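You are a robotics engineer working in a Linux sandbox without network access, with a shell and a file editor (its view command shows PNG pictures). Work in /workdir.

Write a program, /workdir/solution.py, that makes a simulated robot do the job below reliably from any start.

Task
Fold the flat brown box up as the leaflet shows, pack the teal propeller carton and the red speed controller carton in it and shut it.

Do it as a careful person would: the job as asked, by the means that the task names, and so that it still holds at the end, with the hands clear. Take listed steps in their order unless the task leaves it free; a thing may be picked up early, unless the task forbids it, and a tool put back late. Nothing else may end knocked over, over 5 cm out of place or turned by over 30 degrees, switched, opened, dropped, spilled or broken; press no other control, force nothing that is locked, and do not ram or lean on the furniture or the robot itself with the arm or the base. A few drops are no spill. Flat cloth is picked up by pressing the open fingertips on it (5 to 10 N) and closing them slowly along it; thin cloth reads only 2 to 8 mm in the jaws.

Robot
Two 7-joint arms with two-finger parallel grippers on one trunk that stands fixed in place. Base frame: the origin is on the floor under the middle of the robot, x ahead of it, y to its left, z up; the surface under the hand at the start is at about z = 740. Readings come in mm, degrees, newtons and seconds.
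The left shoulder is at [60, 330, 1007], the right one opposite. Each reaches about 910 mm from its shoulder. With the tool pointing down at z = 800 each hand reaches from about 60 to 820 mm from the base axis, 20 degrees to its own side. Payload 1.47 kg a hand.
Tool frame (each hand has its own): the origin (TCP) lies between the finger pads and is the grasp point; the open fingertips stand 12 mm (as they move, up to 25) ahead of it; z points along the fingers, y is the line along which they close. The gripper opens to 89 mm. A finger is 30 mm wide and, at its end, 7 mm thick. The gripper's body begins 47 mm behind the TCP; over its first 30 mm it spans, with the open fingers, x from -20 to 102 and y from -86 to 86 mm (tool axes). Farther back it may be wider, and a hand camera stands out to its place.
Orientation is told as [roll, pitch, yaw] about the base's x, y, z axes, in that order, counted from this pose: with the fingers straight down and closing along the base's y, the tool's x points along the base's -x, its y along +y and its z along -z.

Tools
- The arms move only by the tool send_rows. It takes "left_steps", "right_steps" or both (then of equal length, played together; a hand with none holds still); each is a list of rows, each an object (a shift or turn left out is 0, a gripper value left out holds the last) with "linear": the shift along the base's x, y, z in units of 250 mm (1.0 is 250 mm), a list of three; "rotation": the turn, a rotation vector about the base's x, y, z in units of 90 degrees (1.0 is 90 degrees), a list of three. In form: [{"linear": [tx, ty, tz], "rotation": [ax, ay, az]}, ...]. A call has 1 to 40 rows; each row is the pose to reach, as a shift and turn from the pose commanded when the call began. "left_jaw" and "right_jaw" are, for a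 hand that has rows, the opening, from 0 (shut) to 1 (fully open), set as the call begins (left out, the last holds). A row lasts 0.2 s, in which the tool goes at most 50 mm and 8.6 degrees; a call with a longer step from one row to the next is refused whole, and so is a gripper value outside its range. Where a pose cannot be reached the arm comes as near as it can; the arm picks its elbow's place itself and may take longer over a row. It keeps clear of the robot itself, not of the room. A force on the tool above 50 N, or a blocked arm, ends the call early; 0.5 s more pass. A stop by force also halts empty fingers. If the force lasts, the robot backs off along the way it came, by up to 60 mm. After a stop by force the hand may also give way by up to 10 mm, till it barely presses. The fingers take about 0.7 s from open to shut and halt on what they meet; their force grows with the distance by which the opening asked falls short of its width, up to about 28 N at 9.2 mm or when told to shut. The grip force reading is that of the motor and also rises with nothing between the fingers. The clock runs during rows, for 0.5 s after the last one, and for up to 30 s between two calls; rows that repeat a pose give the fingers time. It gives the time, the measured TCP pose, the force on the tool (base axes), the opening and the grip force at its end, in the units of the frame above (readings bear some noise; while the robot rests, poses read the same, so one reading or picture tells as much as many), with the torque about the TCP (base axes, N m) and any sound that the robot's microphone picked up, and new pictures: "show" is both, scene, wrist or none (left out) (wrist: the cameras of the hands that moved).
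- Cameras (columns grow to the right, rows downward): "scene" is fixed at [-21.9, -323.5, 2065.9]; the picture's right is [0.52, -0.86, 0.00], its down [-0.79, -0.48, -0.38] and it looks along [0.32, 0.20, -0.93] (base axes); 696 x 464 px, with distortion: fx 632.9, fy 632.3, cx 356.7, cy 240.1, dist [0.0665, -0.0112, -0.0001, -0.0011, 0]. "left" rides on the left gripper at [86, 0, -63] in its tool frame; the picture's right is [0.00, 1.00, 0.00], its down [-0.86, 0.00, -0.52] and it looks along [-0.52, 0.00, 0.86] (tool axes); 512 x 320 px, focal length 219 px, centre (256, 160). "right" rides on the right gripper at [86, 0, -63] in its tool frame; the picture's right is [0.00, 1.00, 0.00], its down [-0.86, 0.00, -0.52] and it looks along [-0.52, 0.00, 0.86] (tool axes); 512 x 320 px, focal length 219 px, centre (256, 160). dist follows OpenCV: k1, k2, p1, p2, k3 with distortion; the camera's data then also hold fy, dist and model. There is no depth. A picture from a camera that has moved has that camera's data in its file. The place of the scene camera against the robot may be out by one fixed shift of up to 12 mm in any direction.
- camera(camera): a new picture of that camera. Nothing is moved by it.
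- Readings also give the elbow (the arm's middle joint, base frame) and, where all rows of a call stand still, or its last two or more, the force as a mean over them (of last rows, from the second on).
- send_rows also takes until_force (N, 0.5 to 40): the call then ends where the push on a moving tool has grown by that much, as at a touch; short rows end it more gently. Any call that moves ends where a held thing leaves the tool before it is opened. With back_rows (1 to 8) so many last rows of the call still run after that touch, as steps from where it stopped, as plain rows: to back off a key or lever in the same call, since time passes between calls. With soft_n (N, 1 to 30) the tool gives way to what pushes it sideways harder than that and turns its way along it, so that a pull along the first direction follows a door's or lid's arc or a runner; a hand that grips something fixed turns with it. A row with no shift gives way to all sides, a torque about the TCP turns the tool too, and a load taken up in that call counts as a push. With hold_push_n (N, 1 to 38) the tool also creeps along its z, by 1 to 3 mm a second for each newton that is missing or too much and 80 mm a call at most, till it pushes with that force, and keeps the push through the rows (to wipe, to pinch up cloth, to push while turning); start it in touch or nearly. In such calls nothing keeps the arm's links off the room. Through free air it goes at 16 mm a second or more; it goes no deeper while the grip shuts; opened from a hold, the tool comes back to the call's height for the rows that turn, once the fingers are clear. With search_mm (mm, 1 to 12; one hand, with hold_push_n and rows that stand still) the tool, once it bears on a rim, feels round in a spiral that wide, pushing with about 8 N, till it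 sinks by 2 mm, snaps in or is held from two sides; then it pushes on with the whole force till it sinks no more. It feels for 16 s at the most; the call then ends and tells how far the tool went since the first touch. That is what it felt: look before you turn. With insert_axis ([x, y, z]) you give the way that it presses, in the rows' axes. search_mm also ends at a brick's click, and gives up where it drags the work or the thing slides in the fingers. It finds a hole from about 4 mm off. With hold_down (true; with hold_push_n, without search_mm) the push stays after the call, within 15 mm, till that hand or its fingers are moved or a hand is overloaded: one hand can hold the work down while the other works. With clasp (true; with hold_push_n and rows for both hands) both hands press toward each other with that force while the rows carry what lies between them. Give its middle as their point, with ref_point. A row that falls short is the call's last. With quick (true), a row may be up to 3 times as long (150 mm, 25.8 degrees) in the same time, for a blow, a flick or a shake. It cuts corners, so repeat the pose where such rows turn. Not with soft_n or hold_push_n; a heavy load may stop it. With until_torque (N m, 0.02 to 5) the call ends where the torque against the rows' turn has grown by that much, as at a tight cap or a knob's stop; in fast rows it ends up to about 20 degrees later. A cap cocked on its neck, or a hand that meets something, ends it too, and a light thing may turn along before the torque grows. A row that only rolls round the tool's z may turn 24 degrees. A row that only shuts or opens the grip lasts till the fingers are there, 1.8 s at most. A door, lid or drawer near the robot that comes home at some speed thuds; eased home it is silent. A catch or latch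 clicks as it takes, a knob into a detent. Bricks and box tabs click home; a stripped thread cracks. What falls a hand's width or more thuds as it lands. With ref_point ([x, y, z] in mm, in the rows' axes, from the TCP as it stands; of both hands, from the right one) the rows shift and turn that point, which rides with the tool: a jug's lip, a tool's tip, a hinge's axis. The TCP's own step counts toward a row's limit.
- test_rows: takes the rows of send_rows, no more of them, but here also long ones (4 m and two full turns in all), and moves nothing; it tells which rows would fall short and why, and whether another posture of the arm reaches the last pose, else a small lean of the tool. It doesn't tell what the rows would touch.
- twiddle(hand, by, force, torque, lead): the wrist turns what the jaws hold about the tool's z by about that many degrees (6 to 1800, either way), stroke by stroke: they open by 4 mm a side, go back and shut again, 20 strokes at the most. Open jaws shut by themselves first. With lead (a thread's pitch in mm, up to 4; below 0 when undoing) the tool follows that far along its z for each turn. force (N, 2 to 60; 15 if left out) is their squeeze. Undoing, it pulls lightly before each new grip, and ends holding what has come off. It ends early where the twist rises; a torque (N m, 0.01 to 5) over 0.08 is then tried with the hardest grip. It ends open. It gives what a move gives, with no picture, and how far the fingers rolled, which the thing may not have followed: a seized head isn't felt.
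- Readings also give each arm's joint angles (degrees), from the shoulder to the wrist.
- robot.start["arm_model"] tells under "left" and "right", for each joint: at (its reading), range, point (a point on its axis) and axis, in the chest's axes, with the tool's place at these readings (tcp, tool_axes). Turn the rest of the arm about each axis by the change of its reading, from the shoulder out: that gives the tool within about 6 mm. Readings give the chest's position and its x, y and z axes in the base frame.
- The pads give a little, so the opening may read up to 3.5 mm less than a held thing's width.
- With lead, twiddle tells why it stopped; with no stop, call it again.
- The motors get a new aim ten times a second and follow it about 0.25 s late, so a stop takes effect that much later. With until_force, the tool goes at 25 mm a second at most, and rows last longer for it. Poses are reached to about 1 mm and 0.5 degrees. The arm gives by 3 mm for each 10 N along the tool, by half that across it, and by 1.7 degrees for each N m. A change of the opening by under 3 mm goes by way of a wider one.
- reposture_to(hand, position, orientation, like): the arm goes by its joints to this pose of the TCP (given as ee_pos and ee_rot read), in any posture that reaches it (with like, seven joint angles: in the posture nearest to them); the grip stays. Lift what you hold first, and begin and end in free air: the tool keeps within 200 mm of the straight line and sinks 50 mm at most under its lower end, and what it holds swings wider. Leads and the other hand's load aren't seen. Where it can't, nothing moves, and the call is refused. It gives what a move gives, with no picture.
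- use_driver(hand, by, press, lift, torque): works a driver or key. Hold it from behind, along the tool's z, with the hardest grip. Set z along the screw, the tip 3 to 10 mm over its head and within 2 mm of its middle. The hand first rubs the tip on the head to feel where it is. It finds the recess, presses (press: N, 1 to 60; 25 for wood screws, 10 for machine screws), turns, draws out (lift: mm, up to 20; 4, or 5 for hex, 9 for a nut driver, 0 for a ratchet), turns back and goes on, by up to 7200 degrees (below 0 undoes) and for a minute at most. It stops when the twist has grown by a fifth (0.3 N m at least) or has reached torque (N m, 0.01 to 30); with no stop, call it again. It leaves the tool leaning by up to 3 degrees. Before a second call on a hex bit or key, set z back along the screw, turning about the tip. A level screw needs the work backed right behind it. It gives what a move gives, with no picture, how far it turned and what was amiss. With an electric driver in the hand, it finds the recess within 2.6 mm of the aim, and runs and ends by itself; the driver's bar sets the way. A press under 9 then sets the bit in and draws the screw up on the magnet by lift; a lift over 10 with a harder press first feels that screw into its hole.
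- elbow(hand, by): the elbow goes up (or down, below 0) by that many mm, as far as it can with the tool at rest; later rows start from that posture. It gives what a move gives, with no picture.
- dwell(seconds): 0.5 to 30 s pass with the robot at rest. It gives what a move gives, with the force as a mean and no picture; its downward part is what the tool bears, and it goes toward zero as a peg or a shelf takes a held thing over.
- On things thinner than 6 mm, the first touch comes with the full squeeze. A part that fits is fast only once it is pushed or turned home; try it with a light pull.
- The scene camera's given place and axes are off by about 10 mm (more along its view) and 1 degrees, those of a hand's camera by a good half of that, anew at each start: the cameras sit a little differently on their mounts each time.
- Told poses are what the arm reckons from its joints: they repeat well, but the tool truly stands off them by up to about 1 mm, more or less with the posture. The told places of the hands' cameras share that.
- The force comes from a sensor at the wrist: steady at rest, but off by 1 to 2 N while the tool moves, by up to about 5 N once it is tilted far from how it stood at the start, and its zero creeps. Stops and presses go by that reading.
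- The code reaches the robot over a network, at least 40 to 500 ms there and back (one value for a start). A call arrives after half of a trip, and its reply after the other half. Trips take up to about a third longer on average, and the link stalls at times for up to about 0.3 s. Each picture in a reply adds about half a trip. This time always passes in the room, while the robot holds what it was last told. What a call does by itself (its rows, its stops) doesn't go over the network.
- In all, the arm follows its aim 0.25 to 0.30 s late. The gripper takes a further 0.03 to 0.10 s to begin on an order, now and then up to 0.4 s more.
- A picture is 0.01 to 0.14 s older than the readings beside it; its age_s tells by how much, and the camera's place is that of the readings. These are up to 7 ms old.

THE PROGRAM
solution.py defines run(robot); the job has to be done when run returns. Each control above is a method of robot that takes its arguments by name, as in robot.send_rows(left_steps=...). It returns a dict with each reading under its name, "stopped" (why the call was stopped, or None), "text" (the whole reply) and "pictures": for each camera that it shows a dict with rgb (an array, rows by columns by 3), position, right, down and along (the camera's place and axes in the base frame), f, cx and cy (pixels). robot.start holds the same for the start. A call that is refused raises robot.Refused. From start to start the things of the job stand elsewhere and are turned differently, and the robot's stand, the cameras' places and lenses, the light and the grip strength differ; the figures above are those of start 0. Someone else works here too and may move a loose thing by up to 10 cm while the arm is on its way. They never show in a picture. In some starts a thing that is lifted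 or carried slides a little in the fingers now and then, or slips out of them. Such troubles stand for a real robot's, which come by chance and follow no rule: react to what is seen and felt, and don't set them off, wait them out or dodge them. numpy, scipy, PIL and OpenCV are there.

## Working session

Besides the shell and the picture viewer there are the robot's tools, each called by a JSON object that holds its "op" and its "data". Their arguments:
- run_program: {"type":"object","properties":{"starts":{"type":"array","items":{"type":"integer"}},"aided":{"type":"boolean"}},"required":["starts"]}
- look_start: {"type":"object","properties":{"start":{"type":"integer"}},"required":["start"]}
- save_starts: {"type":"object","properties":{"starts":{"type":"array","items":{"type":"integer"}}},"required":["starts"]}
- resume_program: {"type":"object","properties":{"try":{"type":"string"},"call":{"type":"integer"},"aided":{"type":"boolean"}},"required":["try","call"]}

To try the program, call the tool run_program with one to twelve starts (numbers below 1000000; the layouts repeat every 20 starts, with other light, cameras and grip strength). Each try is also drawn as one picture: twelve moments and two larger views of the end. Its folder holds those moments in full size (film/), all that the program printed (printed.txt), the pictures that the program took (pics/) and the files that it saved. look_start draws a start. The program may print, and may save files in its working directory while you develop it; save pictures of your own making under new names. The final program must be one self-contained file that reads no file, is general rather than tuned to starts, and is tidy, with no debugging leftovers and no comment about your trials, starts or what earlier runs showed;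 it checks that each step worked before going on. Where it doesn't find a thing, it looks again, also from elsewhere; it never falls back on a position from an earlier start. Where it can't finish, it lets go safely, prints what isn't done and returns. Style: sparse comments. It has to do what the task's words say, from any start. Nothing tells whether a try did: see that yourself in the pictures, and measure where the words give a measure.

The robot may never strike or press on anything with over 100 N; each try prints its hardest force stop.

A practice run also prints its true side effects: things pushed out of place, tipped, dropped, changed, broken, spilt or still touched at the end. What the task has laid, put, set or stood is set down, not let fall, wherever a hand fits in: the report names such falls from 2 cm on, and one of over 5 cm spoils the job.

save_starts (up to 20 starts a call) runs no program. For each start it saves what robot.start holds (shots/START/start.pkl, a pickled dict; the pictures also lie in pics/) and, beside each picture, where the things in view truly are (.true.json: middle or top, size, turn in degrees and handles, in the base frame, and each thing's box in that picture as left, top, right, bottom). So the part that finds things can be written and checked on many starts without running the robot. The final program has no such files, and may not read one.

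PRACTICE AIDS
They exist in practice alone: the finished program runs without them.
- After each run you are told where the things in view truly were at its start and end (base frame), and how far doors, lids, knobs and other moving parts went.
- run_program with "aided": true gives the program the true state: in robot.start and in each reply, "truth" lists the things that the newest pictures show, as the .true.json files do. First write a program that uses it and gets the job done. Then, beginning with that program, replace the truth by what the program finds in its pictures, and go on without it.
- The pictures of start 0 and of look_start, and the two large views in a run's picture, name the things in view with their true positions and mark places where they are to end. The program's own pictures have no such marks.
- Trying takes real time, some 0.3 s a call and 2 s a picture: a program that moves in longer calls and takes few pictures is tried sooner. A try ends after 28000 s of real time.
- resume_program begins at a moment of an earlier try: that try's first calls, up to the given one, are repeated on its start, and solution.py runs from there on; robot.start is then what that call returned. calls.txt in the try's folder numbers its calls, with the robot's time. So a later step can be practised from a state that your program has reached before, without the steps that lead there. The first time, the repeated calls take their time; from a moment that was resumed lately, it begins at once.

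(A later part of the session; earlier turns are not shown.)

```bash
cd /workdir && cat src/00_base.py src/05_shape.py src/20_hands.py
```

```text
import contextlib
import math
import re
import numpy as np
import cv2
from scipy.optimize import least_squares, minimize
from scipy.spatial.transform import Rotation as Rot

DOWN = np.diag([-1.0, 1.0, -1.0])
X, Y, Z = np.eye(3)
HANDS = ("left", "right")
SHOULDERS = {"left": np.array([60.0, 330, 1007]), "right": np.array([60.0, -330, 1007])}
READY = np.array([20.0, -25, 0, 140, 0, 50, 20])  # elbow up, the camera ahead of the hand


def vec(*a):
    return np.array(a, float)


def unit(v):
    v = np.asarray(v, float)
    return v / np.linalg.norm(v)


def turn(axis, deg):
    return Rot.from_rotvec(unit(axis) * math.radians(deg)).as_matrix()


def rotvec(R):
    return np.degrees(Rot.from_matrix(R).as_rotvec())


def from_rpy(rpy):
    return Rot.from_euler("xyz", rpy, degrees=True).as_matrix() @ DOWN


def to_rpy(R):
    return Rot.from_matrix(R @ DOWN).as_euler("xyz", degrees=True)


def blend(a, b, s):
    w = Rot.from_matrix(b[1] @ a[1].T).as_rotvec()
    return a[0] + (b[0] - a[0]) * s, Rot.from_rotvec(w * s).as_matrix() @ a[1]


def stop_row(why):
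    row = re.search(r"row (\d+)", why)
    return int(row.group(1)) if row else 1


def linkage(model, angles):
    """The elbow, the TCP and the tool's axes at these joint angles, in the chest's frame."""
    R, t, joints = np.eye(3), np.zeros(3), []
    for at, point, axis, angle in zip(model["at"], np.array(model["point"]), model["axis"], angles):
        joints.append(R @ point + t)
        S = turn(axis, angle - at)
        R, t = R @ S, R @ (point - S @ point) + t
    return joints[3], R @ model["tcp"] + t, R @ np.transpose(model["tool_axes"])


class Arms:
    """Absolute poses (position, rotation matrix) on top of the relative rows."""

    def __init__(self, robot):
        self.robot = robot
        self.last = robot.start
        self.cmd = {h: self.pose(h) for h in HANDS}
        self.heard = []

    def pose(self, h):
        return np.array(self.last[h + "_ee_pos"], float), from_rpy(self.last[h + "_ee_rot"])

    def force(self, h):
        return np.array(self.last[h + "_wrist_force"], float)

    def width(self, h):
        return self.last[h + "_width"]

    def reposture(self, h, pose, like, elbow_y):
        """Goes to the pose by the joints, starting from the angles like, with the elbow near elbow_y."""
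        model, chest = self.robot.start["arm_model"][h], np.array(self.last["chest position"])

        def misses(q):
            elbow, p, R = linkage(model, q)
            return np.hstack([p + chest - pose[0], 4 * rotvec(R @ pose[1].T), 0.3 * (elbow[1] - elbow_y), 0.03 * (q - like)])

        low, high = np.transpose(model["range"])
        angles = least_squares(misses, np.clip(like, low + 1, high - 1), bounds=(low, high)).x
        try:
            self.last = self.robot.reposture_to(hand=h, position=pose[0].tolist(), orientation=to_rpy(pose[1]).tolist(),
                                                like=angles.tolist())
            self.cmd[h] = self.pose(h)
        except self.robot.Refused:
            pass

    def rows(self, h, poses):
        p0, R0 = self.cmd[h]
        return [{"linear": ((p - p0) / 250).tolist(), "rotation": (rotvec(R @ R0.T) / 90).tolist()} for p, R in poses]

    def steps(self, ways, mm, deg):
        """Cuts the ways into rows of at most mm and deg, the hands keeping step."""
        ways = {h: [self.cmd[h]] + w for h, w in ways.items()}
        path = {h: [] for h in ways}
        for i in range(max(len(w) for w in ways.values()) - 1):
            n = max(max(np.linalg.norm(w[i + 1][0] - w[i][0]) / mm,
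                        np.linalg.norm(rotvec(w[i + 1][1] @ w[i][1].T)) / deg) for w in ways.values())
            n = max(1, math.ceil(n - 1e-6))
            for h, w in ways.items():
                path[h] += [blend(w[i], w[i + 1], k / n) for k in range(1, n + 1)]
        return path

    def go(self, left=None, right=None, jaw=None, mm=40.0, deg=8.0, hold=0, after_stop=None, **opts):
        """Passes through the poses given for each hand; jaw is in mm. Gives the reason if it is stopped."""
        ways = {h: w if isinstance(w, list) else [w] for h, w in (("left", left), ("right", right)) if w is not None}
        for h in jaw or {}:
            ways.setdefault(h, [self.cmd[h]])
        legs = max(len(w) for w in ways.values()) + hold
        ways = {h: w + w[-1:] * (legs - len(w)) for h, w in ways.items()}
        while any(ways.values()):
            path, n = self.steps(ways, mm, deg), 40
            for h, p in path.items():
                n = min([n] + [k for k, q in enumerate(p) if np.linalg.norm(rotvec(q[1] @ self.cmd[h][1].T)) > 150])
            args = {h + "_steps": self.rows(h, p[:n]) for h, p in path.items()}
            args.update({h + "_jaw": float(np.clip(w / 89.0, 0, 1)) for h, w in (jaw or {}).items()})
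            idle = {h: self.pose(h) for h in HANDS if h not in path}
            self.last = self.robot.send_rows(**args, **opts)
            for sounds in re.findall(r"heard: (.*)", self.last["text"]):
                self.heard += re.findall(r"\w+", sounds)
            for h in path:
                self.cmd[h] = self.reached(h, path[h][:n])
            why = self.last["stopped"]
            if why:
                self.cmd.update(idle)
                if after_stop:
                    after_stop()
            if why and "left the tool" in why:
                n, why = max(1, stop_row(why) - 1), None
            if why:
                return why
            ways = {h: p[n:] for h, p in path.items()}

    def reached(self, h, rows):
        why = self.last["stopped"]
        if not why:
            short = f"{h} hand out of reach" in self.last["text"]
            (p, R), give = self.pose(h), np.linalg.norm(self.force(h))
            off = max(np.linalg.norm(p - rows[-1][0]), np.linalg.norm(rotvec(R @ rows[-1][1].T)))
            return (p, R) if short and off > 1.5 + 0.5 * give else rows[-1]
        if "on the row's line" not in why:
            return self.pose(h)
        rows = [self.cmd[h]] + rows[:stop_row(why)]
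        fine = [blend(a, b, s) for a, b in zip(rows[-5:], rows[-5:][1:]) for s in np.linspace(0, 1, 21)]
        return min(fine, key=lambda q: np.linalg.norm(q[0] - self.pose(h)[0]))
class Unfinished(Exception):
    pass


# The blank in its own frame (mm): u across, v toward the lid, the origin in the middle of the base.
CARD = 3.0
SIDE, EAR, WALL = 86.5, 73.3, 49.5
FRONT, ROLL, FRONT_END = -76.5, -129.0, -178.0
BACK, LID, FLAP, LID_END = 76.4, 125.5, 268.5, 308.5
WING, WING_DEPTH = 82.0, 41.0
RIM = 52.0
HALF = [(82, -178), (82, -131), (136, -130), (136, 130), (84, 131), (110, 142), (123, 175), (123, 250),
        (82, 268), (65, 308.5)]
OUTLINE = np.array(HALF + [(-u, v) for u, v in HALF[::-1]], float)
CARTONS = {"teal": (90.0, 40.0, 20.0), "red": (58.0, 50.0, 20.0)}


def along(deg):
    return vec(math.cos(math.radians(deg)), math.sin(math.radians(deg)))


def on_lid(total, d=FLAP - LID):
    """Where the point d along the lid is (v, z) when the lid has been pushed round by total degrees."""
    wall = np.interp(total, (0, 30, 100, 180), (0, 25, 88, 90))
    return vec(BACK, CARD / 2) + (LID - BACK) * along(wall) + d * along(total)


class Frame:
    """A frame on the bench; for the box, u points away from the robot and v toward the lid."""

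    def __init__(self, origin, v):
        self.origin = np.array(origin, float)
        v = unit([v[0], v[1], 0])
        u = np.cross(v, Z)
        self.axes = np.column_stack([u if u[0] > 0 else -u, v, Z])

    def point(self, p):
        p = np.asarray(p, float)
        return self.origin + p @ self.axes[:, :p.shape[-1]].T

    def way(self, d):
        return self.axes[:, :len(d)] @ np.asarray(d, float)

    def local(self, p):
        return (np.asarray(p, float) - self.origin) @ self.axes

    def skew(self):
        return math.degrees(math.atan2(self.axes[1, 0], self.axes[0, 0]))


def gap(a, b):
    """The distance between the convex hulls of two sets of points on the bench; below 0 if they overlap."""
    hull = cv2.convexHull((a[:, None, :2] - b[None, :, :2]).reshape(-1, 2).astype(np.float32))
    return -cv2.pointPolygonTest(hull, (0.0, 0.0), True)


class Carton:
    """A carton lying with its length along frame's v; size is length, width, height."""

    def __init__(self, frame, size):
        self.frame, self.size = frame, size

    def corners(self):
        return self.frame.point(np.array([(-1, -1), (1, -1), (1, 1), (-1, 1)]) * (self.size[1] / 2, self.size[0] / 2))

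    def shift_to(self, carton):
        return np.linalg.norm(self.corners()[:, None] - carton.corners()[None], axis=2).min(axis=1).max()
def reach(jaw):
    """How far the fingertips stand ahead of the TCP at this opening."""
    return math.sqrt(55.0 ** 2 - (jaw / 2 - 9) ** 2) - 29.8


def attitude(cam, lean=(0, 0, 0)):
    """Fingers down, the camera toward cam, the wrist leant toward lean by its length in degrees."""
    x = unit([cam[0], cam[1], 0])
    R = np.column_stack([x, np.cross(-Z, x), -Z])
    deg = np.linalg.norm(lean)
    return turn(np.cross(Z, lean), deg) @ R if deg > 1e-6 else R


def split(h, R):
    """The inverse of attitude: the yaw within what this wrist can turn, and the lean."""
    axis = np.cross(Z, -R[:, 2])
    s = np.linalg.norm(axis)
    deg = math.degrees(math.atan2(s, -R[2, 2]))
    lean = np.cross(axis, Z) / s * deg if s > 1e-6 else np.zeros(3)
    x = (turn(axis, -deg) @ R if s > 1e-6 else R)[:, 0]
    low = -35 if h == "left" else -325
    return (math.degrees(math.atan2(-x[1], -x[0])) - low) % 360 + low, lean


def other(h):
    return "left" if h == "right" else "right"


class Hands:
    """Moves of the fingertips, given in the box's frame."""

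    def __init__(self, robot):
        self.robot = robot
        self.arms = Arms(robot)
        self.jaw = {h: self.arms.width(h) for h in HANDS}
        self.pressing = {}
        self.push = None
        self.table = 740.0
        self.box = None
        self.deepest = 1000.0

    def move(self, h, way=None, jaw=None, **opts):
        if jaw is not None:
            self.jaw[h] = jaw
        if other(h) in self.pressing:  # a stop slackens both arms
            opts["after_stop"] = lambda: self.bear_down(other(h))
        return self.arms.go(**{h: way}, jaw=None if jaw is None else {h: jaw}, **opts)

    def shifted(self, h, d):
        return self.arms.cmd[h][0] + d, self.arms.cmd[h][1]

    def route(self, h, goal, over):
        """Up, across and down; from or to a place deep on the bench it goes round in front of the leaflet."""
        (p0, R0), (p1, R1) = self.arms.cmd[h], goal
        z = self.table + over
        a, b = vec(p0[0], p0[1], max(p0[2], z)), vec(p1[0], p1[1], max(p1[2], z))
        way, end = [(a, R0)], [goal]
        if abs(a[1] - b[1]) > 120 and not self.pressing:
            if a[0] > self.deepest:
                a = vec(self.deepest, *a[1:])
                way.append((a, R0))
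            if b[0] > self.deepest:
                end.insert(0, (b, R1))
                b = vec(self.deepest, *b[1:])
        (y0, l0), (y1, l1) = split(h, R0), split(h, R1)
        n = max(1, math.ceil(abs(y1 - y0) / 45))
        for s in np.arange(1, n + 1) / n:
            way.append((a + (b - a) * s, attitude(turn(Z, y0 + (y1 - y0) * s) @ -X, l0 + (l1 - l0) * s)))
        return way + end

    def mind_elbow(self, h):
        """Keeps the elbow up; the right one also inside its shoulder, since a wall may be close on that side."""
        arms = self.arms
        if abs(arms.last[h + "_elbow"][1]) > (400 if h == "right" else 520):
            arms.last = self.robot.elbow(hand=h, by=200)
        if h == "right" and arms.last["right_elbow"][1] < -338 and arms.cmd[h][0][2] > self.table + 90:
            arms.reposture(h, arms.cmd[h], np.array(arms.last["right_joint angles"]), -295)

    def travel(self, h, way, jaw=None, mm=40.0):
        """Follows a route in stretches, minding the elbow in between."""
        outer = h == "right" and min(p[1] for p, _ in way) < -150
        if outer:
            way = self.arms.steps({h: way}, 110, 46)[h]
        while way:
            n = 1 if outer else 3 if len(way) == 3 else 2
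            self.mind_elbow(h)
            why = self.move(h, way[:n], jaw, mm=mm)
            if why:
                return why
            way = way[n:]

    def fly(self, h, goal, jaw=None, over=110, exact=True):
        self.let_go(h)
        way = self.route(h, goal, over)
        if jaw is not None and abs(jaw - self.jaw[h]) > 1 and way[0][0][2] > self.arms.cmd[h][0][2] + 1:
            self.move(h, way.pop(0))
        why = self.travel(h, way, jaw)
        if exact and not why and np.linalg.norm(self.arms.pose(h)[0] - goal[0]) > 1.5:
            self.arms.cmd[h] = self.arms.pose(h)
            why = self.move(h, goal)
        if why or np.linalg.norm(self.arms.pose(h)[0] - goal[0]) > (6 if exact else 120):
            self.log("fly", h, self.arms.last[h + "_joint angles"], goal[0])
            raise Unfinished(f"the {h} hand did not get to its place")

    def tip(self, p, cam, lean=(0, 0), jaw=0.0, pad=None, frame=None):
        """The pose with the fingertips' middle at p, or the tip of the pad on the side given."""
        frame = frame or self.box
        R = attitude(frame.way(cam), frame.way(lean))
        q = frame.point(p) - reach(jaw) * R[:, 2]
        if pad is not None:
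            q -= np.sign(R[:, 1] @ frame.way(pad)) * R[:, 1] * jaw / 2
        return q, R

    def felt(self, h):
        return self.arms.force(h) @ self.box.axes

    def above(self, h, pose):
        return (self.arms.pose(h)[0] - pose[0])[2]

    def end_of(self, h):
        """+1 for the hand at the lid's end of the box, -1 for the hand at its front."""
        return 1 if (self.box.axes[1, 1] > 0) == (h == "left") else -1

    def hand_at(self, end):
        return "left" if self.end_of("left") == end else "right"

    def feel(self, h, at, z, depth=2.0):
        """Presses lightly on a surface expected at height z; gives the height at which it is met, or None."""
        free = self.felt(h)[2]
        stopped = self.move(h, at(z - depth), mm=4, hold=2, until_force=15)
        if stopped or self.felt(h)[2] - free > 1.5:
            return self.above(h, at(0))

    def press(self, h, at, z, push, start=11):
        """Sets the shut fingers on the surface expected at height z and keeps pressing straight down on it."""
        self.fly(h, at(z + start), jaw=0, over=max(110, z + start + 40))
        free = self.felt(h)
        if start > 12:
            self.move(h, at(z + 8), mm=6)
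        met = self.feel(h, at, z, 1.0)
        met = self.feel(h, at, z, 4.5) if met is None else met
        self.log("touch", h, met)
        if met is None or abs(met - z) > 5:
            self.move(h, self.shifted(h, 60 * Z))
            return False
        self.pressing[h], self.push = at(met + 3), free + push * Z
        self.move(h, at(met - 0.35 * push), mm=4, hold=1)
        self.bear_down(h)
        self.log("hold", h)
        return self.holds(h)

    def bear_down(self, h):
        for _ in range(7):
            error = self.felt(h) - self.push
            if np.abs(error).max() < 2.5:
                break
            self.move(h, self.shifted(h, self.box.way(np.clip(0.4 * error, -5, 5))), mm=4, hold=1)
        self.log("eased", h, _)

    def holds(self, h):
        return h in self.pressing and self.felt(h)[2] > self.push[2] - 14

    def let_go(self, h, away=100 * Z):
        if h in self.pressing:
            p, R = self.pressing.pop(h)
            self.move(h, (p, R), mm=6)
            self.move(h, (p + away, R), mm=16)
```

```bash
cd /workdir && cat src/10_eyes.py src/12_marks.py src/30_sight.py src/dbg.py src/exp.py; cat tmp/t11.py; cat sum.py
```

```text
def project(pic, points):
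    d = np.asarray(points, float) - pic["position"]
    seen = d @ np.column_stack([pic["right"], pic["down"], pic["along"]])
    return seen[..., :2] / np.maximum(seen[..., 2:], 1e-3) * pic["f"] + (pic["cx"], pic["cy"])


def on_level(pic, pixels, z):
    offsets = (np.asarray(pixels) - (pic["cx"], pic["cy"])) / pic["f"]
    rays = offsets @ np.array([pic["right"], pic["down"]]) + pic["along"]
    return pic["position"] + rays * ((z - pic["position"][2]) / rays[..., 2])[..., None]


def sample(pic, image, points):
    """The image's values where the picture shows these points; NaN outside of it."""
    return cv2.remap(image, np.float32(project(pic, points)), None, cv2.INTER_LINEAR, borderValue=(np.nan,) * 4)


def mesh(xs, ys, z):
    return np.stack(np.broadcast_arrays(xs[:, None], ys[None, :], z), -1)


def remounted(pic, mount):
    """The picture with its camera shifted (mm) and turned (degrees) in its own axes."""
    axes = np.column_stack([pic["right"], pic["down"], pic["along"]])
    right, down, ahead = (axes @ Rot.from_rotvec(mount[3:], degrees=True).as_matrix()).T
    return dict(pic, position=pic["position"] + axes @ mount[:3], right=right, down=down, along=ahead)


def colours(pic):
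    """Redness, yellowness and brightness, logarithmic and counted from those of the wood and card."""
    r, g, b = np.log(cv2.GaussianBlur(np.float32(pic["rgb"]), (0, 0), 0.8) + 3).transpose(2, 0, 1)
    planes = np.array([r - g, g - b, (r + g) / 2])
    warm = planes[1] > np.percentile(planes[1], 60) - 0.2
    wood = warm & (planes[0] < 0.6) & (planes[2] > np.percentile(planes[2], 45))
    return planes - np.median(planes[:, wood if wood.any() else warm], axis=1)[:, None, None]


def bench_edge(pics, table):
    """The x at which the bench begins: the last sharp rise in brightness, after the robot's stand and the floor."""
    xs, cuts = np.arange(150.0, 500), []
    for pic, ys in zip(pics, (np.arange(60.0, 320, 3), np.arange(-290.0, -30, 3))):
        cuts.append(np.nan_to_num(sample(pic, np.log(np.float32(pic["rgb"][..., 1]) + 20), mesh(xs, ys, table))))
    profile = np.percentile(np.hstack(cuts), 30, axis=1)
    rise = profile[16:] - profile[:-16]
    last = np.flatnonzero(rise >= min(0.45, rise.max()))[-1]
    near = np.arange(max(last - 10, 0), last + 14)
    return float(np.average(xs[near] + 0.5, weights=np.diff(profile)[near].clip(0) ** 2 + 1e-9))


def clutter(pics, edge, table):
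    """The big things at the back of the bench, such as the white leaflet: their outlines and the room they need."""
    points = mesh(np.arange(edge + 220, edge + 520, 5), np.arange(-320.0, 640, 5), table)
    white, bright = np.zeros((2, *points.shape[:2]), np.uint8)
    for pic in pics:
        red, yellow, light = (sample(pic, plane, points) for plane in colours(pic))
        white |= (yellow < -0.2) & (np.abs(red) < 0.3) & (light > -0.4)
        bright |= (red > 0.35) & (yellow > 0.1) & (light > -0.6)
    found = []
    for mask, room in ((white, 58), (bright, 25)):
        _, labels, stats, _ = cv2.connectedComponentsWithStats(cv2.morphologyEx(mask, cv2.MORPH_OPEN, np.ones((2, 2))))
        found += [(cv2.convexHull(np.float32(points[labels == k, :2]))[:, 0], room)
                  for k in range(1, len(stats)) if stats[k, cv2.CC_STAT_WIDTH] > 28]
    return found


def paint(pic, name):
    """Masks of a carton's colour, of what may be glare or print on it, and of the wood."""
    red, yellow, light = colours(pic)
    if name == "teal":
        own = red < -0.42
    else:
        own = (red > 0.12) & (yellow < -0.15) | (red > 0.7) & (yellow < 0.1)
    pale = (yellow < -0.15) & (light > -0.5) & (np.abs(red + 0.15) < 0.3)
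    return own & (light > -2.0), pale, (yellow > -0.13) & (np.abs(red) < 0.4)


def blobs(pic, name, level):
    """The patches of a carton's colour, the biggest first: middle and mask."""
    mask = cv2.morphologyEx(np.uint8(paint(pic, name)[0]), cv2.MORPH_OPEN, np.ones((2, 2)))
    _, labels, stats, middles = cv2.connectedComponentsWithStats(cv2.morphologyEx(mask, cv2.MORPH_CLOSE, np.ones((3, 3))))
    found = []
    for k in range(1, len(stats)):
        middle = on_level(pic, middles[k], level + 15)
        depth = (middle - pic["position"]) @ pic["along"]
        area = stats[k, cv2.CC_STAT_AREA] * (depth / pic["f"]) ** 2
        if depth > 0 and 250 < area < 12000:
            found.append((area, middle, labels == k))
    return [f[1:] for f in sorted(found, key=lambda f: -f[0])]


def fit_carton(pic, name, level, middle, patch):
    """The carton whose outline best covers the patch, and how well it does so (1 at best)."""
    own, pale, wood = paint(pic, name)
    gain = np.float32(np.where(own, 1.0, np.where(pale, 0.8, -1.0 * wood)))
    cube = np.array([(a, b, c) for a in (-0.5, 0.5) for b in (-0.5, 0.5) for c in (0, 1)])

    def placed(q, size):
        return Carton(Frame((middle[0] + q[0], middle[1] + q[1], level), along(q[2])), size)

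    def cover(carton):
        length, width, height = carton.size
        hull = cv2.convexHull(np.int32(16 * project(pic, carton.frame.point(cube * (width, length, height)))))
        return cv2.fillConvexPoly(np.zeros(gain.shape, np.uint8), hull, 255, cv2.LINE_AA, 4)

    def loss(q, size):
        return -cv2.sumElems(cv2.multiply(gain, cover(placed(q, size)), dtype=cv2.CV_32F))[0]

    a, b, c = CARTONS[name]
    fits = []
    for size in ((a, b, c), (a, c, b), (b, c, a)):
        starts = sorted(((0, 0, deg) for deg in range(0, 180, 15)), key=lambda q: loss(q, size))
        for q in starts[:2] + [(0, 0, starts[0][2] + 90)]:
            fit = minimize(loss, q, (size,), "Nelder-Mead",
                           options={"initial_simplex": np.vstack([q, q + 8 * np.eye(3)]), "xatol": 0.2, "fatol": 1e9})
            carton = placed(fit.x, size)
            inside = cover(carton) > 127
            match = min((own | pale)[inside].mean() + 0.1, inside[patch].mean()) if inside.any() else 0
            fits.append((fit.fun * (1.05 if size[2] == c else 1), carton, match))
        if min(fits, key=lambda f: f[0])[2] > 0.8:
            break
    return min(fits, key=lambda f: f[0])[1:]
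PIECE = 32.0
# Kinds of mark: the channel, the half width of a dark band (0 for a step), the flanks, the usual contrast, a weight.
KINDS = {"crease": (0, 2, (5, 9), 0.026, 1.0), "double": (0, 5, (8, 12), 0.023, 0.8), "slot": (1, 1.5, (4, 7), 0.3, 0.8),
         "cut": (0, 0, (1, 7), 0.04, 0.4), "foot": (1, 0, (1, 4), 0.45, 0.7), "rim": (1, 0, (1, 4), 0.3, 0.5)}


def pieces(kind, axis, at, lo, hi, z=CARD, bright=1):
    """A line at u or v = at and its mirror image, as pieces: kind, axis across it, middle, bright side."""
    if axis == 1 and lo == 0:
        spots = np.linspace(PIECE / 2 - hi, hi - PIECE / 2, round(2 * hi / PIECE))
        return [(kind, 1, vec(u, at, z), bright) for u in spots]
    spots = np.linspace(lo + PIECE / 2, hi - PIECE / 2, max(1, round((hi - lo) / PIECE)))
    if axis == 1:
        return [(kind, 1, vec(s * u, at, z), bright) for u in spots for s in (1, -1)]
    return [(kind, 0, vec(s * at, v, z), s * bright) for v in spots for s in (1, -1)]


def marks():
    """The lines that show at each stage of the folding."""
    front = pieces("double", 1, -128.5, 0, 80) + pieces("crease", 1, -77.3, 0, 26)
    inner = pieces("cut", 0, 83.8, -176, -138, 2) + pieces("slot", 1, -70.5, 31, 63)
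    base = pieces("crease", 0, SIDE, -68, 68)
    sides = pieces("crease", 1, 73, 92, 134) + pieces("crease", 1, -73, 92, 134) + pieces("cut", 0, 136.6, -95, 95, 2)
    back, gap = pieces("crease", 1, 77, 0, 80), pieces("crease", 1, 77, 0, 26)
    lid = pieces("crease", 1, 126.6, 0, 80) + pieces("crease", 1, 269.4, 0, 70)
    wings = pieces("crease", 0, 81.6, 135, 262) + pieces("cut", 0, 124.8, 178, 248, 2)
    raised = pieces("foot", 0, 79.5, 140, 262, CARD, -1)
    feet, rims = pieces("foot", 0, 84.8, -62, 62, CARD, -1), pieces("rim", 0, 88, -66, 66, 51)
    wall, top = pieces("foot", 1, -67.8, 0, 78), pieces("foot", 1, -71, 0, 80, 51, -1)
    opened = feet + rims + wall + top + pieces("crease", 1, 124.5, 0, 80, 13)

    def half(flat, upright):
        return [p for p in flat if p[2][0] < 0] + [p for p in upright if p[2][0] > 0]

    return {"flat": front + inner + base + sides + back + lid + wings,
            "one side": front + inner + half(base + sides, feet) + back + lid + wings,
            "sides": front + inner + feet + gap + lid + wings,
            "ears": front + feet + rims + gap + lid + wings,
            "front up": feet + rims + gap + lid + wings,
            "tray": feet + rims + wall + gap + lid + wings,
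            "lid": lid + wings,
            "one wing": lid + half(wings, raised),
            "wings": lid + raised,
            "open": opened,
            "packed": opened,
            "shut": SLIT + pieces("slot", 0, 85.5, -64, 64, 51) + pieces("foot", 1, 80, 0, 80, 51, -1)}


SLIT = pieces("slot", 1, -71, 0, 80, 51)
MARKS = marks()


def channels(pic):
    """A tint in which the bench's grain cancels and creases show, and the brightness; NaN on the black hands."""
    logs = np.log(np.float32(pic["rgb"]) + 3)
    light = (logs[..., 0] + logs[..., 1]) / 2
    image = np.dstack([light - 0.7 * logs[..., 2], light])
    warmth = cv2.blur(logs[..., 0] - logs[..., 2], (5, 5))
    black = (light < np.percentile(light, 80) - 1.3) & (warmth < np.median(warmth[light > np.median(light)]) + 0.1)
    image[cv2.dilate(cv2.morphologyEx(np.uint8(black), cv2.MORPH_OPEN, np.ones((7, 7))), np.ones((5, 5))) > 0] = np.nan
    return image


def contrast(image, kind, axis, step):
    """The contrast of a mark of this kind across the axis at each place, as a part of the usual one."""
    channel, half, (lo, hi), usual, _ = KINDS[kind]
    n = math.ceil(hi / step) + 1
    xs = np.arange(-n, n + 1) * step

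    def mean(a, b):
        k = np.float32(np.clip(np.minimum(xs - a, b - xs) / step + 0.5, 0, 1))
        return cv2.filter2D(image[..., channel], -1, (k / k.sum()).reshape((-1, 1) if axis == 0 else (1, -1)))

    before, after = mean(-hi, -lo), mean(lo, hi)
    return (np.minimum(before, after) - mean(-half, half) if half else after - before) / usual


def clarity(contrasts):
    return np.clip(2 * contrasts - 0.5, 0, 1)


def search(pic, marks, guess, spread, turns):
    """The frame, within spread mm of the guess and turned by one of the turns, whose marks show best."""
    image, step, best = channels(pic), 2.0, (-1e9, None)
    n = int(spread / step)
    middles = np.array([m[2] for m in marks])
    low, high = middles.min(0) - spread - 24, middles.max(0) + spread + 24
    us, vs = np.arange(low[0], high[0], step), np.arange(low[1], high[1], step)
    shifts = np.arange(-n, n + 1) * step
    for deg in turns:
        frame = Frame(guess.origin, turn(Z, deg) @ guess.axes[:, 1])
        seen, shown, score = {}, {}, np.zeros((2 * n + 1, 2 * n + 1), np.float32)
        for kind, axis, (u, v, z), bright in marks:
            z = z if z > 5 else CARD
            if z not in seen:
                seen[z] = sample(pic, image, frame.point(mesh(us, vs, z)))
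            key = kind, axis, z, 1 if KINDS[kind][1] else bright
            if key not in shown:
                k = np.full(round(PIECE / step) - 1, 1 / (round(PIECE / step) - 1), np.float32)
                smooth = cv2.filter2D(seen[z], -1, k.reshape((1, -1) if axis == 0 else (-1, 1)))
                shown[key] = KINDS[kind][4] * clarity(key[3] * np.nan_to_num(contrast(smooth, kind, axis, step)))
            i, j = round((u - low[0]) / step), round((v - low[1]) / step)
            score += shown[key][i - n:i + n + 1, j - n:j + n + 1]
        i, j = np.unravel_index(score.argmax(), score.shape)
        if score[i, j] > best[0]:
            best = score[i, j], Frame(frame.point((shifts[i], shifts[j])), frame.axes[:, 1])
    return best


def measure(pic, marks, frame, slack):
    """Where each mark shows within slack mm of its place: the mark, its offset, its weight."""
    image, found = channels(pic), []
    offsets = np.arange(-slack - 14.0, slack + 15)
    grid = mesh(offsets, np.linspace(-PIECE / 2, PIECE / 2, 25), 0.0)
    for mark in marks:
        kind, axis, middle, bright = mark
        strip = middle + (grid if axis == 0 else grid[..., [1, 0, 2]])
        profile = sample(pic, image, frame.point(strip)).mean(axis=1, keepdims=True)
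        c = contrast(profile, kind, 0, 1.0)[14:-14, 0] * (1 if KINDS[kind][1] else bright)
        k = int(np.nan_to_num(c).argmax())
        if 0 < k < len(c) - 1 and c[k] > 0.3 and c[k - 1] + c[k + 1] < 2 * c[k]:
            peak = k - slack + (c[k + 1] - c[k - 1]) / (4 * c[k] - 2 * c[k - 1] - 2 * c[k + 1])
            found.append((mark, peak, KINDS[kind][4] * clarity(c[k])))
    return found


def refine(pic, marks, frame, slacks=(6, 4)):
    """Fits the frame to the marks; also gives the weight of those that agree, across u and across v."""
    support = np.zeros(2)
    for slack in slacks:
        found = measure(pic, marks, frame, slack)
        if not found:
            return frame, np.zeros(2)
        A = np.array([(1, 0, -p[1] / 100) if axis == 0 else (0, 1, p[0] / 100) for (_, axis, p, _), _, _ in found])
        b, w = np.array([f[1:] for f in found]).T
        q = np.zeros(3)
        for _ in range(8):
            agree = w / (1 + ((A @ q - b) / (0.3 * slack)) ** 2)
            q = np.linalg.solve((A.T * agree) @ A + 0.05 * np.eye(3), (A.T * agree) @ b)
        frame = Frame(frame.point(q[:2]), frame.way((-q[2] / 100, 1)))
        support = agree @ A[:, :2]
    return frame, support


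def fit_mount(pics, frame):
    """How a camera sits off its told place, from its pictures of the flat blank; also the frame and the misfit."""
    marks = [m for m in MARKS["flat"] if m[0] in ("crease", "double")]
    mount = np.zeros(6)
    frames = [refine(p, MARKS["flat"], search(p, MARKS["flat"], frame, 24, np.arange(-3, 3.1, 1.5))[1])[0] for p in pics]
    for slack in (8, 4, 4):
        views = []
        for pic, f in zip(pics, frames):
            seen = remounted(pic, mount)
            found = measure(seen, marks, f, slack)
            axes, middles = np.array([np.eye(3)[m[1]] for m, _, _ in found]), np.array([m[2] for m, _, _ in found])
            if len(found) < 8:
                return mount, frame, 99.0
            offsets, weights = np.array([f[1:] for f in found]).T
            views.append((pic, project(seen, f.point(middles + axes * offsets[:, None])), axes, middles, weights))

        def moved(q):
            return Frame(frame.origin + (q[6], q[7], 0), turn(Z, q[8]) @ frame.axes[:, 1])

        def misses(q):
            level, f = frame.origin[2] + CARD, moved(q)
            return np.hstack([w * ((f.local(on_level(remounted(p, q[:6]), px, level)) - m) * a).sum(1)
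                              for p, px, a, m, w in views] + [q[:3] / 12, q[3:6] / 1.2])

        fit = least_squares(misses, np.append(mount, (0, 0, 0)), loss="cauchy", f_scale=0.2 * slack)
< truncated lines 291-342 >
            score, frame = far if far[0] > 1.25 * score else (score, frame)
        frame, support = refine(pic, marks, frame)
        self.note(frame, score, support)
        if support.min() < 2 or support.sum() < 7:
            return None
        moved = np.linalg.norm(frame.point(OUTLINE) - self.box.point(OUTLINE), axis=1).max()
        self.box = frame
        return moved

    def track(self, h):
        """Looks at the box from this hand's end of it, again if it has moved or does not show."""
        for tries, aside in enumerate((0, 0, -35, 35, 0)):
            self.stand_by(h, aside)
            moved = self.locate(self.picture(h), wide=tries > 1 or not self.pressing)
            if moved is not None and moved < 30:
                return
        raise Unfinished("the box is not to be seen")

    def find_box(self, h, v, height):
        """Looks down on the box around v, from other places if need be; gives the picture."""
        self.park(other(h))
        for dx, dy in ((0, 0), (0, 0), (40, -50), (-40, 50), (0, -120), (0, 0)):
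            pic = self.view(h, self.box.point((0, v)) + (dx, dy, 0), X, height)
            moved = self.locate(pic, wide=True)
            if moved is not None and moved < 45:
                return pic
        raise Unfinished("the box is not to be seen")

    def overview(self, h, x, y, lean=31):
        self.fly(h, (vec(x, y, self.table + 280), attitude(X, -lean * X)), 89, over=280, exact=False)
        return self.picture(h)

    def survey(self):
        """Finds the bench's edge, what stands on the bench, the blank and the cartons."""
        for h, y, elbow_y in (("right", -170, -295), ("left", 200, 350)):
            self.arms.reposture(h, (vec(440, y, self.table + 280), attitude(X, -20 * X)), READY, elbow_y)
        self.edge_pics = [self.overview("left", 440, 200, 20), self.overview("right", 440, -170, 20)]
        self.edge = bench_edge(self.edge_pics, self.table)
        x = max(self.edge + 190, 490)
        pics = [self.overview("right", x, -170), self.overview("left", x, 200)]
        self.clutter = clutter(pics, self.edge, self.table)
        self.deepest = min([points[:, 0].min() for points, room in self.clutter if room > 50], default=self.edge + 360) - 60
        for y in (200, 330, 70):
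            pic = pics[1] if y == 200 else self.overview("left", x, y)
            (rival, _), (score, self.box) = sorted((find_blank(pic, Frame((self.edge + 180, y, self.table), v)) for v in (Y, -Y)),
                                                   key=lambda found: found[0])
            self.note(self.box, score, [9, rival])
            if score > max(22, 1.25 * rival):
                break
        else:
            raise Unfinished("the flat box was not found")
        for name in CARTONS:
            if not any(self.see_carton(pic, name, 0.75) for pic in pics):
                self.find_carton(name)

    def calibrate(self):
        """Finds how each camera sits on its hand from four views of the flat blank."""
        for h in HANDS[::-1]:
            self.park(other(h))
            out = Y if h == "left" else -Y
            for _ in range(3):
                self.mount[h] = np.zeros(6)
                middle = self.box.point((0, 60))
                views = ((-out, 20, -100, 180), (X, 20, 0, 220), (X, 20, 170, 220), (out, 0, 150, 190))
                pics = [self.view(h, middle + dy * out, cam, height, lean) for cam, lean, dy, height in views]
                self.locate(pics[-1], wide=True)
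                mount, frame, misfit = fit_mount(pics, self.box)
                self.note(frame, misfit, mount)
                if misfit < 0.8:
                    self.mount[h], self.box = mount, frame
                    break
            else:
                raise Unfinished(f"the {h} camera's views of the blank do not agree")
        self.log("edge", "left", self.edge)
        self.edge = bench_edge([remounted(pic, self.mount[h]) for pic, h in zip(self.edge_pics, HANDS)], self.table)

    # ---- the cartons ----

    def see_carton(self, pic, name, good=0.85):
        """Updates a carton's place from a picture; tells whether it showed whole."""
        for middle, patch in blobs(pic, name, self.table)[:3]:
            if middle[0] > self.edge - 20 and not patch[[0, -1]].any() and not patch[:, [0, -1]].any():
                carton, match = fit_carton(pic, name, self.table, middle, patch)
                self.note(carton, name, match)
                if match > good:
                    self.cartons[name] = carton
                    return True
        return False

    def find_carton(self, name, near=None):
        """Looks at a carton from close by, searching the bench if it is not where it was."""
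        if near is None and name in self.cartons:
            near = self.cartons[name].frame.origin
        places = [(150, -200), (330, -200), (150, 0), (330, 0), (150, -290)]
        while True:
            for aside in (0, 90) if near is not None else ():
                pic = self.view("right", near + aside * unit((420, -150, 0) - near * (1, 1, 0)), X, 160, np.interp(near[0], (450, 600), (0, 20)))
                if self.see_carton(pic, name):
                    return self.cartons[name]
            if not places:
                raise Unfinished(f"the {name} carton was not found")
            dx, y = places.pop(0)
            seen = blobs(self.overview("right", max(self.edge + dx, 490), y), name, self.table)
            near = next((middle for middle, _ in seen if middle[0] > self.edge - 20 and abs(middle[1]) < 520), None)

    def packed(self, pic, name):
        return any(np.all(np.abs(self.box.local(middle)[:2]) < (72, 62)) for middle, _ in blobs(pic, name, self.table + CARD))

    def looks_shut(self):
        """Tells whether the lid lies level with the rims and a slit shows between it and the front wall."""
        h = self.hand_at(1)
        self.park(other(h))
        for aside in (0, -35, 35):
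            self.stand_by(h, aside)
            pic = self.picture(h)
            if self.locate(pic, wide=False) is not None and len(measure(pic, SLIT, self.box, 3)) > 2:
                return True
        return False
import pickle
SHORT={'left side':'sL','right side':'sR','left front ear':'efL','right front ear':'efR','left back ear':'ebL','right back ear':'ebR','front wall':'fw','wall top':'top','inner wall':'in','back wall':'bw','lid':'lid','left lid wing':'wL','right lid wing':'wR','lid flap':'flap'}
DEEP=set(); SEEN={}; SHOTS=[]; SAID={}
def things(r): return {t['name'].replace('flat brown box ',''):t for t in r.get('truth',[])}
def angles(r):
    T=things(r); out=[]
    for k,s in SHORT.items():
        if k in T and abs(T[k]['now']-SAID.get(k,0))>=1.5: out.append(f"{s}={T[k]['now']:.0f}"); SAID[k]=T[k]['now']
    return ' '.join(out)
def true_frame(r):
    T=things(r); b=T['flat brown box']; c=vec(*b['centre']); c[2]=740
    return Frame(c,turn(Z,b['yaw'])@Y)
def notes(r): return [l[:170] for l in r['text'].split('\n') if any(w in l for w in ('short','leant','sound','click','heard','left the','slid','clear of'))]
def f1(v): return '['+' '.join(f'{x:.1f}' for x in v)+']'
def _log(self,tag,h,*more):
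    r=self.arms.last
    if tag in DEEP: r=dict(r,truth=self.robot.camera(camera='scene')['truth']+r['truth'])
    p,R=self.arms.pose(h); b=things(r).get('flat brown box')
    print(f"{r['t']:.0f}s",tag,h[0],*[f'{m:.1f}' if isinstance(m,float) else m for m in more],(r['stopped'] or '')[:7],*((f1(self.box.local(p+reach(self.arms.width(h))*R[:,2])),'F',f1(self.felt(h))) if self.box else ()),angles(r),
          *(('H',f1(self.felt(other(h))),f1(self.box.local(self.arms.pose(other(h))[0]))) if other(h) in self.pressing else ()),
          *(('box',f1(self.box.local(b['centre'])[:2]),round((b['yaw']-math.degrees(math.atan2(-self.box.axes[0,1],self.box.axes[1,1]))+180)%360-180),b['tilt'] or '') if b and self.box else ()))
Hands.log=_log
def _picture(self,h):
    self.robot.dwell(seconds=0.5)
    r=self.robot.camera(camera=h); pic=r['pictures'][h]; SEEN.update(things(r))
    SHOTS.append(dict(hand=h,stage=self.stage,pic=pic,pose=self.arms.pose(h),truth=r.get('truth',[]),t=self.arms.last['t'],pressing=set(self.pressing),mount=self.mount[h],guess=self.box and (self.box.origin,self.box.axes[:,1])))
    return remounted(pic,self.mount[h])
Sight.picture=_picture
def tframe(sh):
    T=things(sh)
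    if 'flat brown box' not in T: return None
    b=T['flat brown box']; c=np.array(b['centre'][:2],float); a=np.radians(b['yaw']); v=np.array([-np.sin(a),np.cos(a)]); u=np.array([v[1],-v[0]])
    P=np.array([c]+[T[k]['centre'][:2] for k in ('front wall','wall top','inner wall','back wall','lid','lid flap') if k in T],float)-c
    A=np.vstack([np.column_stack([np.ones(len(P)),P@v]),[0,57]]); k=np.linalg.lstsq(A,np.append(P@u,0),rcond=None)[0]
    return Frame(np.append(c+k[0]*u,740),v+k[1]*u)
def _note(self,f,a,b):
    sh=SHOTS[-1]; head=f"   see {len(SHOTS)-1} {sh['hand'][0]} {self.stage}"
    if isinstance(f,Carton):
        t=[t for k,t in things(sh).items() if k.startswith(a)]; e=''
        if t:
            t=t[0]; yaw=t['yaw']+(0 if t['size'][0]>t['size'][1] else 90)
            e='err '+f1([*(f.frame.origin-t['centre'])[:2],(math.degrees(math.atan2(f.frame.axes[1,1],f.frame.axes[0,1]))-yaw+90)%180-90])
        print(head,a,f.size[2],f1(f.frame.origin[:2]),f'{b:.2f}',e)
    else:
        t=tframe(sh); e=''
        if t: p=t.local(sh['pose'][0])[:2].clip(-200,200); e='err '+f1([*(t.local(f.point(p))[:2]-p),f.skew()-t.skew()])
        print(head,f1([*f.origin[:2],f.skew()]),f'{a:.1f}',f1(b),e)
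Sight.note=_note
def quiet(f):
    import io,contextlib,traceback
    def g(robot):
        buf=io.StringIO(); SEEN.update(things(robot.start))
        try:
            with contextlib.redirect_stdout(buf):
                try: f(robot)
                except Exception: print(traceback.format_exc()[-700:])
        finally:
            buf.write(str({k:v for k,v in NEED.items() if v>600})+str({k:v for k,v in ELB.items() if v<-345})+'\n')
            open("log.txt","w").write(buf.getvalue()); pickle.dump(SHOTS,open("shots.pkl","wb"))
    return g
def resumed(robot,S,stage=None,pressing=(),held_at=None):
    j=Job(robot); j.stage=stage or S['stage']; j.pressing={h:(j.arms.pose(h)[0]+5*Z,j.arms.pose(h)[1]) for h in pressing}; j.held_at=held_at; j.push=vec(0,0,31)
    j.mount={h:np.array(m) for h,m in zip(HANDS,S['mount'])}; j.edge=S['edge']; j.box=Frame((*S['box'][:2],740),S['box'][2:]); j.clutter=[]
    return j
SH={'left':vec(60,330,1007),'right':vec(60,-330,1007)}; NEED={}; ELB={}
def need(h,p,R):
    f=p-247*R[:,2]-SH[h]; a=f@R[:,2]; r=np.linalg.norm(f-a*R[:,2])
    return math.hypot(a,r-76)
_go=Arms.go
def go2(self,*a,**k):
    import sys
    out=_go(self,*a,**k); f=sys._getframe(1)
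    while f.f_code.co_name in ('move','fly','go','travel'): f=f.f_back
    for h in HANDS:
        if k.get(h) is not None: NEED[f.f_code.co_name]=max(NEED.get(f.f_code.co_name,0),round(need(h,*self.cmd[h])))
    ELB[f.f_code.co_name]=min(ELB.get(f.f_code.co_name,0),round(self.last['right_elbow'][1]))
    n=[l for l in notes(self.last) if 'click' not in l]
    if n or (self.last['stopped'] and 'until_force' not in k) or 'above 50' in self.last['text']: print('  !',f"{self.last['t']:.0f}s",f.f_code.co_name,n,(self.last['stopped'] or '')[:90 if 'limit at' not in self.last['text'] else 400])
    return out
Arms.go=go2
_rep=Arms.reposture; REP=[]
def rep2(self,h,pose,*a):
    b=self.last; _rep(self,h,pose,*a)
    print(f"{self.last['t']:.0f}s",'repost',h[0],'refused' if b is self.last else '',round(b[h+'_elbow'][1]),round(self.last[h+'_elbow'][1]),f1(self.pose(h)[0]-pose[0]),np.round(self.last[h+'_joint angles']).astype(int),notes(self.last) or '')
Arms.reposture=rep2
_run=run; _init=Job.__init__; JOB=[]; _gu=Job.give_up
def init2(self,robot): _init(self,robot); JOB.append(self)
def gu2(self):
    import traceback; print(traceback.format_exc()[-500:]); _gu(self)
Job.__init__=init2; Job.give_up=gu2
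@quiet
def run(robot):
    DEEP.update(("swing","upright","entered","free"))
    try: _run(robot)
    finally: j=JOB[-1]; print('edge',j.edge,[(r,f1(p.min(0)-(j.edge,0)),f1(p.max(0)-(j.edge,0))) for p,r in j.clutter or []])
import sys,pickle; sys.path.insert(0,'/workdir')
from solution import *
s=pickle.load(open('shots/0/start.pkl','rb')); model=s['arm_model']['left']; chest=np.array(s['chest position'])
low,high=np.transpose(model['range'])
H=Hands.__new__(Hands)
rng=np.random.default_rng(0)
def best(pose):
    out=[]
    for k in range(6):
        q0=np.array([20,-40,20,165,0,50,150.])+rng.normal(0,25,7)
        def m(q):
            e,p,R=linkage(model,q); return np.hstack([p+chest-pose[0],4*rotvec(R@pose[1].T),0.05*(q[3]-100),0.01*max(0,-80-q[1])*20])
        r=least_squares(m,np.clip(q0,low+1,high-1),bounds=(low,high)); out.append((r.cost,r.x,np.linalg.norm(r.fun[:6])))
    c,q,err=min(out,key=lambda o:o[0]); return np.round(q).astype(int).tolist(),round(err,1)
for x,y in ((362,95),(348,105),(362,60),(348,70),(362,30),(348,40)):
    H.box=Frame((x,y,740),Y)
    for lean,jaw in ((7,46),(12,46)):
        print(x,y,lean,best(H.tip((-131,198,0),(0,1),(-lean,0),jaw,(-1,0))),best(H.tip((-131,215,90),(0,1),(-7,0),40,(-1,0))) if lean==7 else '')
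import sys,glob,re
n=int(sys.argv[1]); 
for d in sorted(glob.glob('/workdir/runs/*'))[-n:]:
    L=open(d+'/log.txt').read().split('\n'); print('==',d[14:],len(L),'lines'); cal=0; cnt={}
    for l in L:
        m=re.match(r'\d+s (\w+) ',l)
        if m: cnt[m.group(1)]=cnt.get(m.group(1),0)+1
        if l.startswith('   see'):
            nums=re.findall(r'\[([^\]]*)\]',l); e=re.search(r'err \[(.*)\]',l)
            carton='teal' in l or 'red' in l
            if not carton and len(nums[1].split())==6: 
                cal+=1; mis=float(l.split(']')[1].split()[0])
                if mis>0.5 or e and max(abs(float(x)) for x in e.group(1).split())>2.5: print(l[:130])
                continue
            if carton:
                if float(l.split(']')[1].split()[0])<0.8 or e and max(abs(float(x)) for x in e.group(1).split())>(5 if cal>1 else 12): print(l[:130])
                continue
            sup=[float(x) for x in nums[1].split()]
            bad=min(sup)<2.6
            if e:
                u,v,a=map(float,e.group(1).split()); lim=3.2 if cal>1 else 14
                bad|=abs(u)>lim or abs(v)>lim+(2.5 if re.search(' (lid|wing|wings|open) ',l) else 0) or abs(a)>1.6
            if bad: print(l[:130])
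        elif l.startswith('  !'): print(l[:130])
        elif m and ('refused' in l or 'leant' in l or m.group(1) in ('place','home','topped','fly') or m.group(1)=='down' and abs(float(l.split()[4]))>3): print(l[:150])
        elif not m and l.strip() and not l.startswith('    '): print(l[:40 if l.startswith('edge') else 170])
    print('  ',{k:v for k,v in cnt.items() if k in('shoved','hold','preload','swept','ear','wedge','flap','rolled','eased','gripped','down','repost')})
```

```bash
cd /workdir && ls runs | tail -30; for d in $(ls -d runs/07[0-3]* runs/06[0-6]*); do if [ -f $d/log.txt ]; then echo "$d $(grep -m1 ' place ' $d/log.txt | cut -c1-70) | $(grep '^edge' $d/log.txt | cut -c1-12) | $(grep -m1 'Stopped\|The box is' $d/log.txt | cut -c1-60)"; fi; done
```

```text
060_start27
060_start29
060_start34
060_start44
060_start54
061_start54
062_start54
063_start54
064_start54
065_start20
065_start34
065_start44
065_start54
065_start55
066_start41
066_start42
066_start43
066_start44
066_start45
067_start44
068_start44
069_start44
070_start44
071_start44
072_start43
072_start44
072_start45
072_start47
072_start49
073_start43
runs/060_start24 18s place r [428.34257248  95.         740.        ]  [43.8 -336.9 269 | edge 268.094 | The box is folded, packed and shut.
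runs/060_start27 20s place r [483.68881179 176.31118821 740.        ]  [-93.1 307.2 270 | edge 320.062 | The box is folded, packed and shut.
runs/060_start29 16s place r [485.49391941 174.50608059 740.        ]  [-123.2 301.9 26 | edge 319.998 | The box is folded, packed and shut.
runs/060_start34 20s place r [400.  95. 740.]  [-54.5 -357.7 269.5] F [-0.1 -0.0 0.1]   | edge 219.903 | The box is folded, packed and shut.
runs/060_start44 17s place r [356.43097587  95.         740.        ]  [53.7 -345.9 270 | edge 267.382 | Stopped: the right hand did not get to its place. Not done: 
runs/060_start54 20s place r [390.  95. 740.]  [-48.8 -356.6 270.0] F [-0.2 0.4 0.3]  b | edge 218.857 | Stopped: the inner wall's tabs did not click into the base. 
runs/061_start54  |  | 
runs/062_start54  |  | 
runs/063_start54  |  | 
runs/064_start54  |  | 
runs/065_start20 20s place r [385.         160.48543742 740.        ]  [147.6 300.9 269 | edge 213.411 | The box is folded, packed and shut.
runs/065_start34 21s place r [395.  95. 740.]  [-54.2 -357.9 269.2] F [-0.0 -0.1 0.0]   | edge 219.697 | The box is folded, packed and shut.
runs/065_start44 17s place r [356.47309722  95.         740.        ]  [52.7 -346.8 269 | edge 268.596 | The box is folded, packed and shut.
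runs/065_start54 21s place r [390.  95. 740.]  [-48.2 -357.0 269.7] F [-0.1 0.5 0.4]  b | edge 219.208 | The box is folded, packed and shut.
runs/065_start55 19s place r [440.78755101  53.81776971 740.        ]  [-117.5 -192.7 2 | edge 270.293 | The box is folded, packed and shut.
runs/066_start41 21s place r [433.39843888 223.27636598 740.        ]  [-56.8 350.6 269 | edge 269.206 | The box is folded, packed and shut.
runs/066_start42 22s place r [405. 235. 740.]  [162.3 422.3 269.5] F [-0.4 -0.5 0.6]  b | edge 217.620 | The box is folded, packed and shut.
runs/066_start43 22s place r [468.52732879 191.47267121 740.        ]  [199.1 379.8 269 | edge 371.315 | Stopped: a lid wing could not be folded up. Not done: fold t
runs/066_start44 20s place r [356.00799809  95.         740.        ]  [52.7 -346.1 269 | edge 267.345 | Stopped: the inner wall's tabs did not click into the base. 
runs/066_start45 22s place r [509.62998173 149.16627055 740.        ]  [-14.5 459.4 269 | edge 420.138 | Stopped: the right hand did not get to its place. Not done: 
runs/070_start44  |  | 
runs/071_start44  |  | 
runs/072_start43 23s place r [468.30171727 191.69828273 740.        ]  [198.7 380.6 269 | edge 371.118 | The box is folded, packed and shut.
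runs/072_start44 20s place r [356.49072521  95.         740.        ]  [52.1 -346.6 269 | edge 269.413 | Stopped: the left hand did not get to its place. Not done: f
runs/072_start45 22s place r [510.22441335 148.49753498 740.        ]  [-14.2 459.0 269 | edge 420.137 | The box is folded, packed and shut.
runs/072_start47 19s place r [480.08508155 179.91491845 740.        ]  [-99.2 309.3 270 | edge 319.946 | The box is folded, packed and shut.
runs/072_start49 19s place r [485.82456883 174.17543117 740.        ]  [-133.6 305.7 26 | edge 317.978 | The box is folded, packed and shut.
runs/073_start43  |  | 
```

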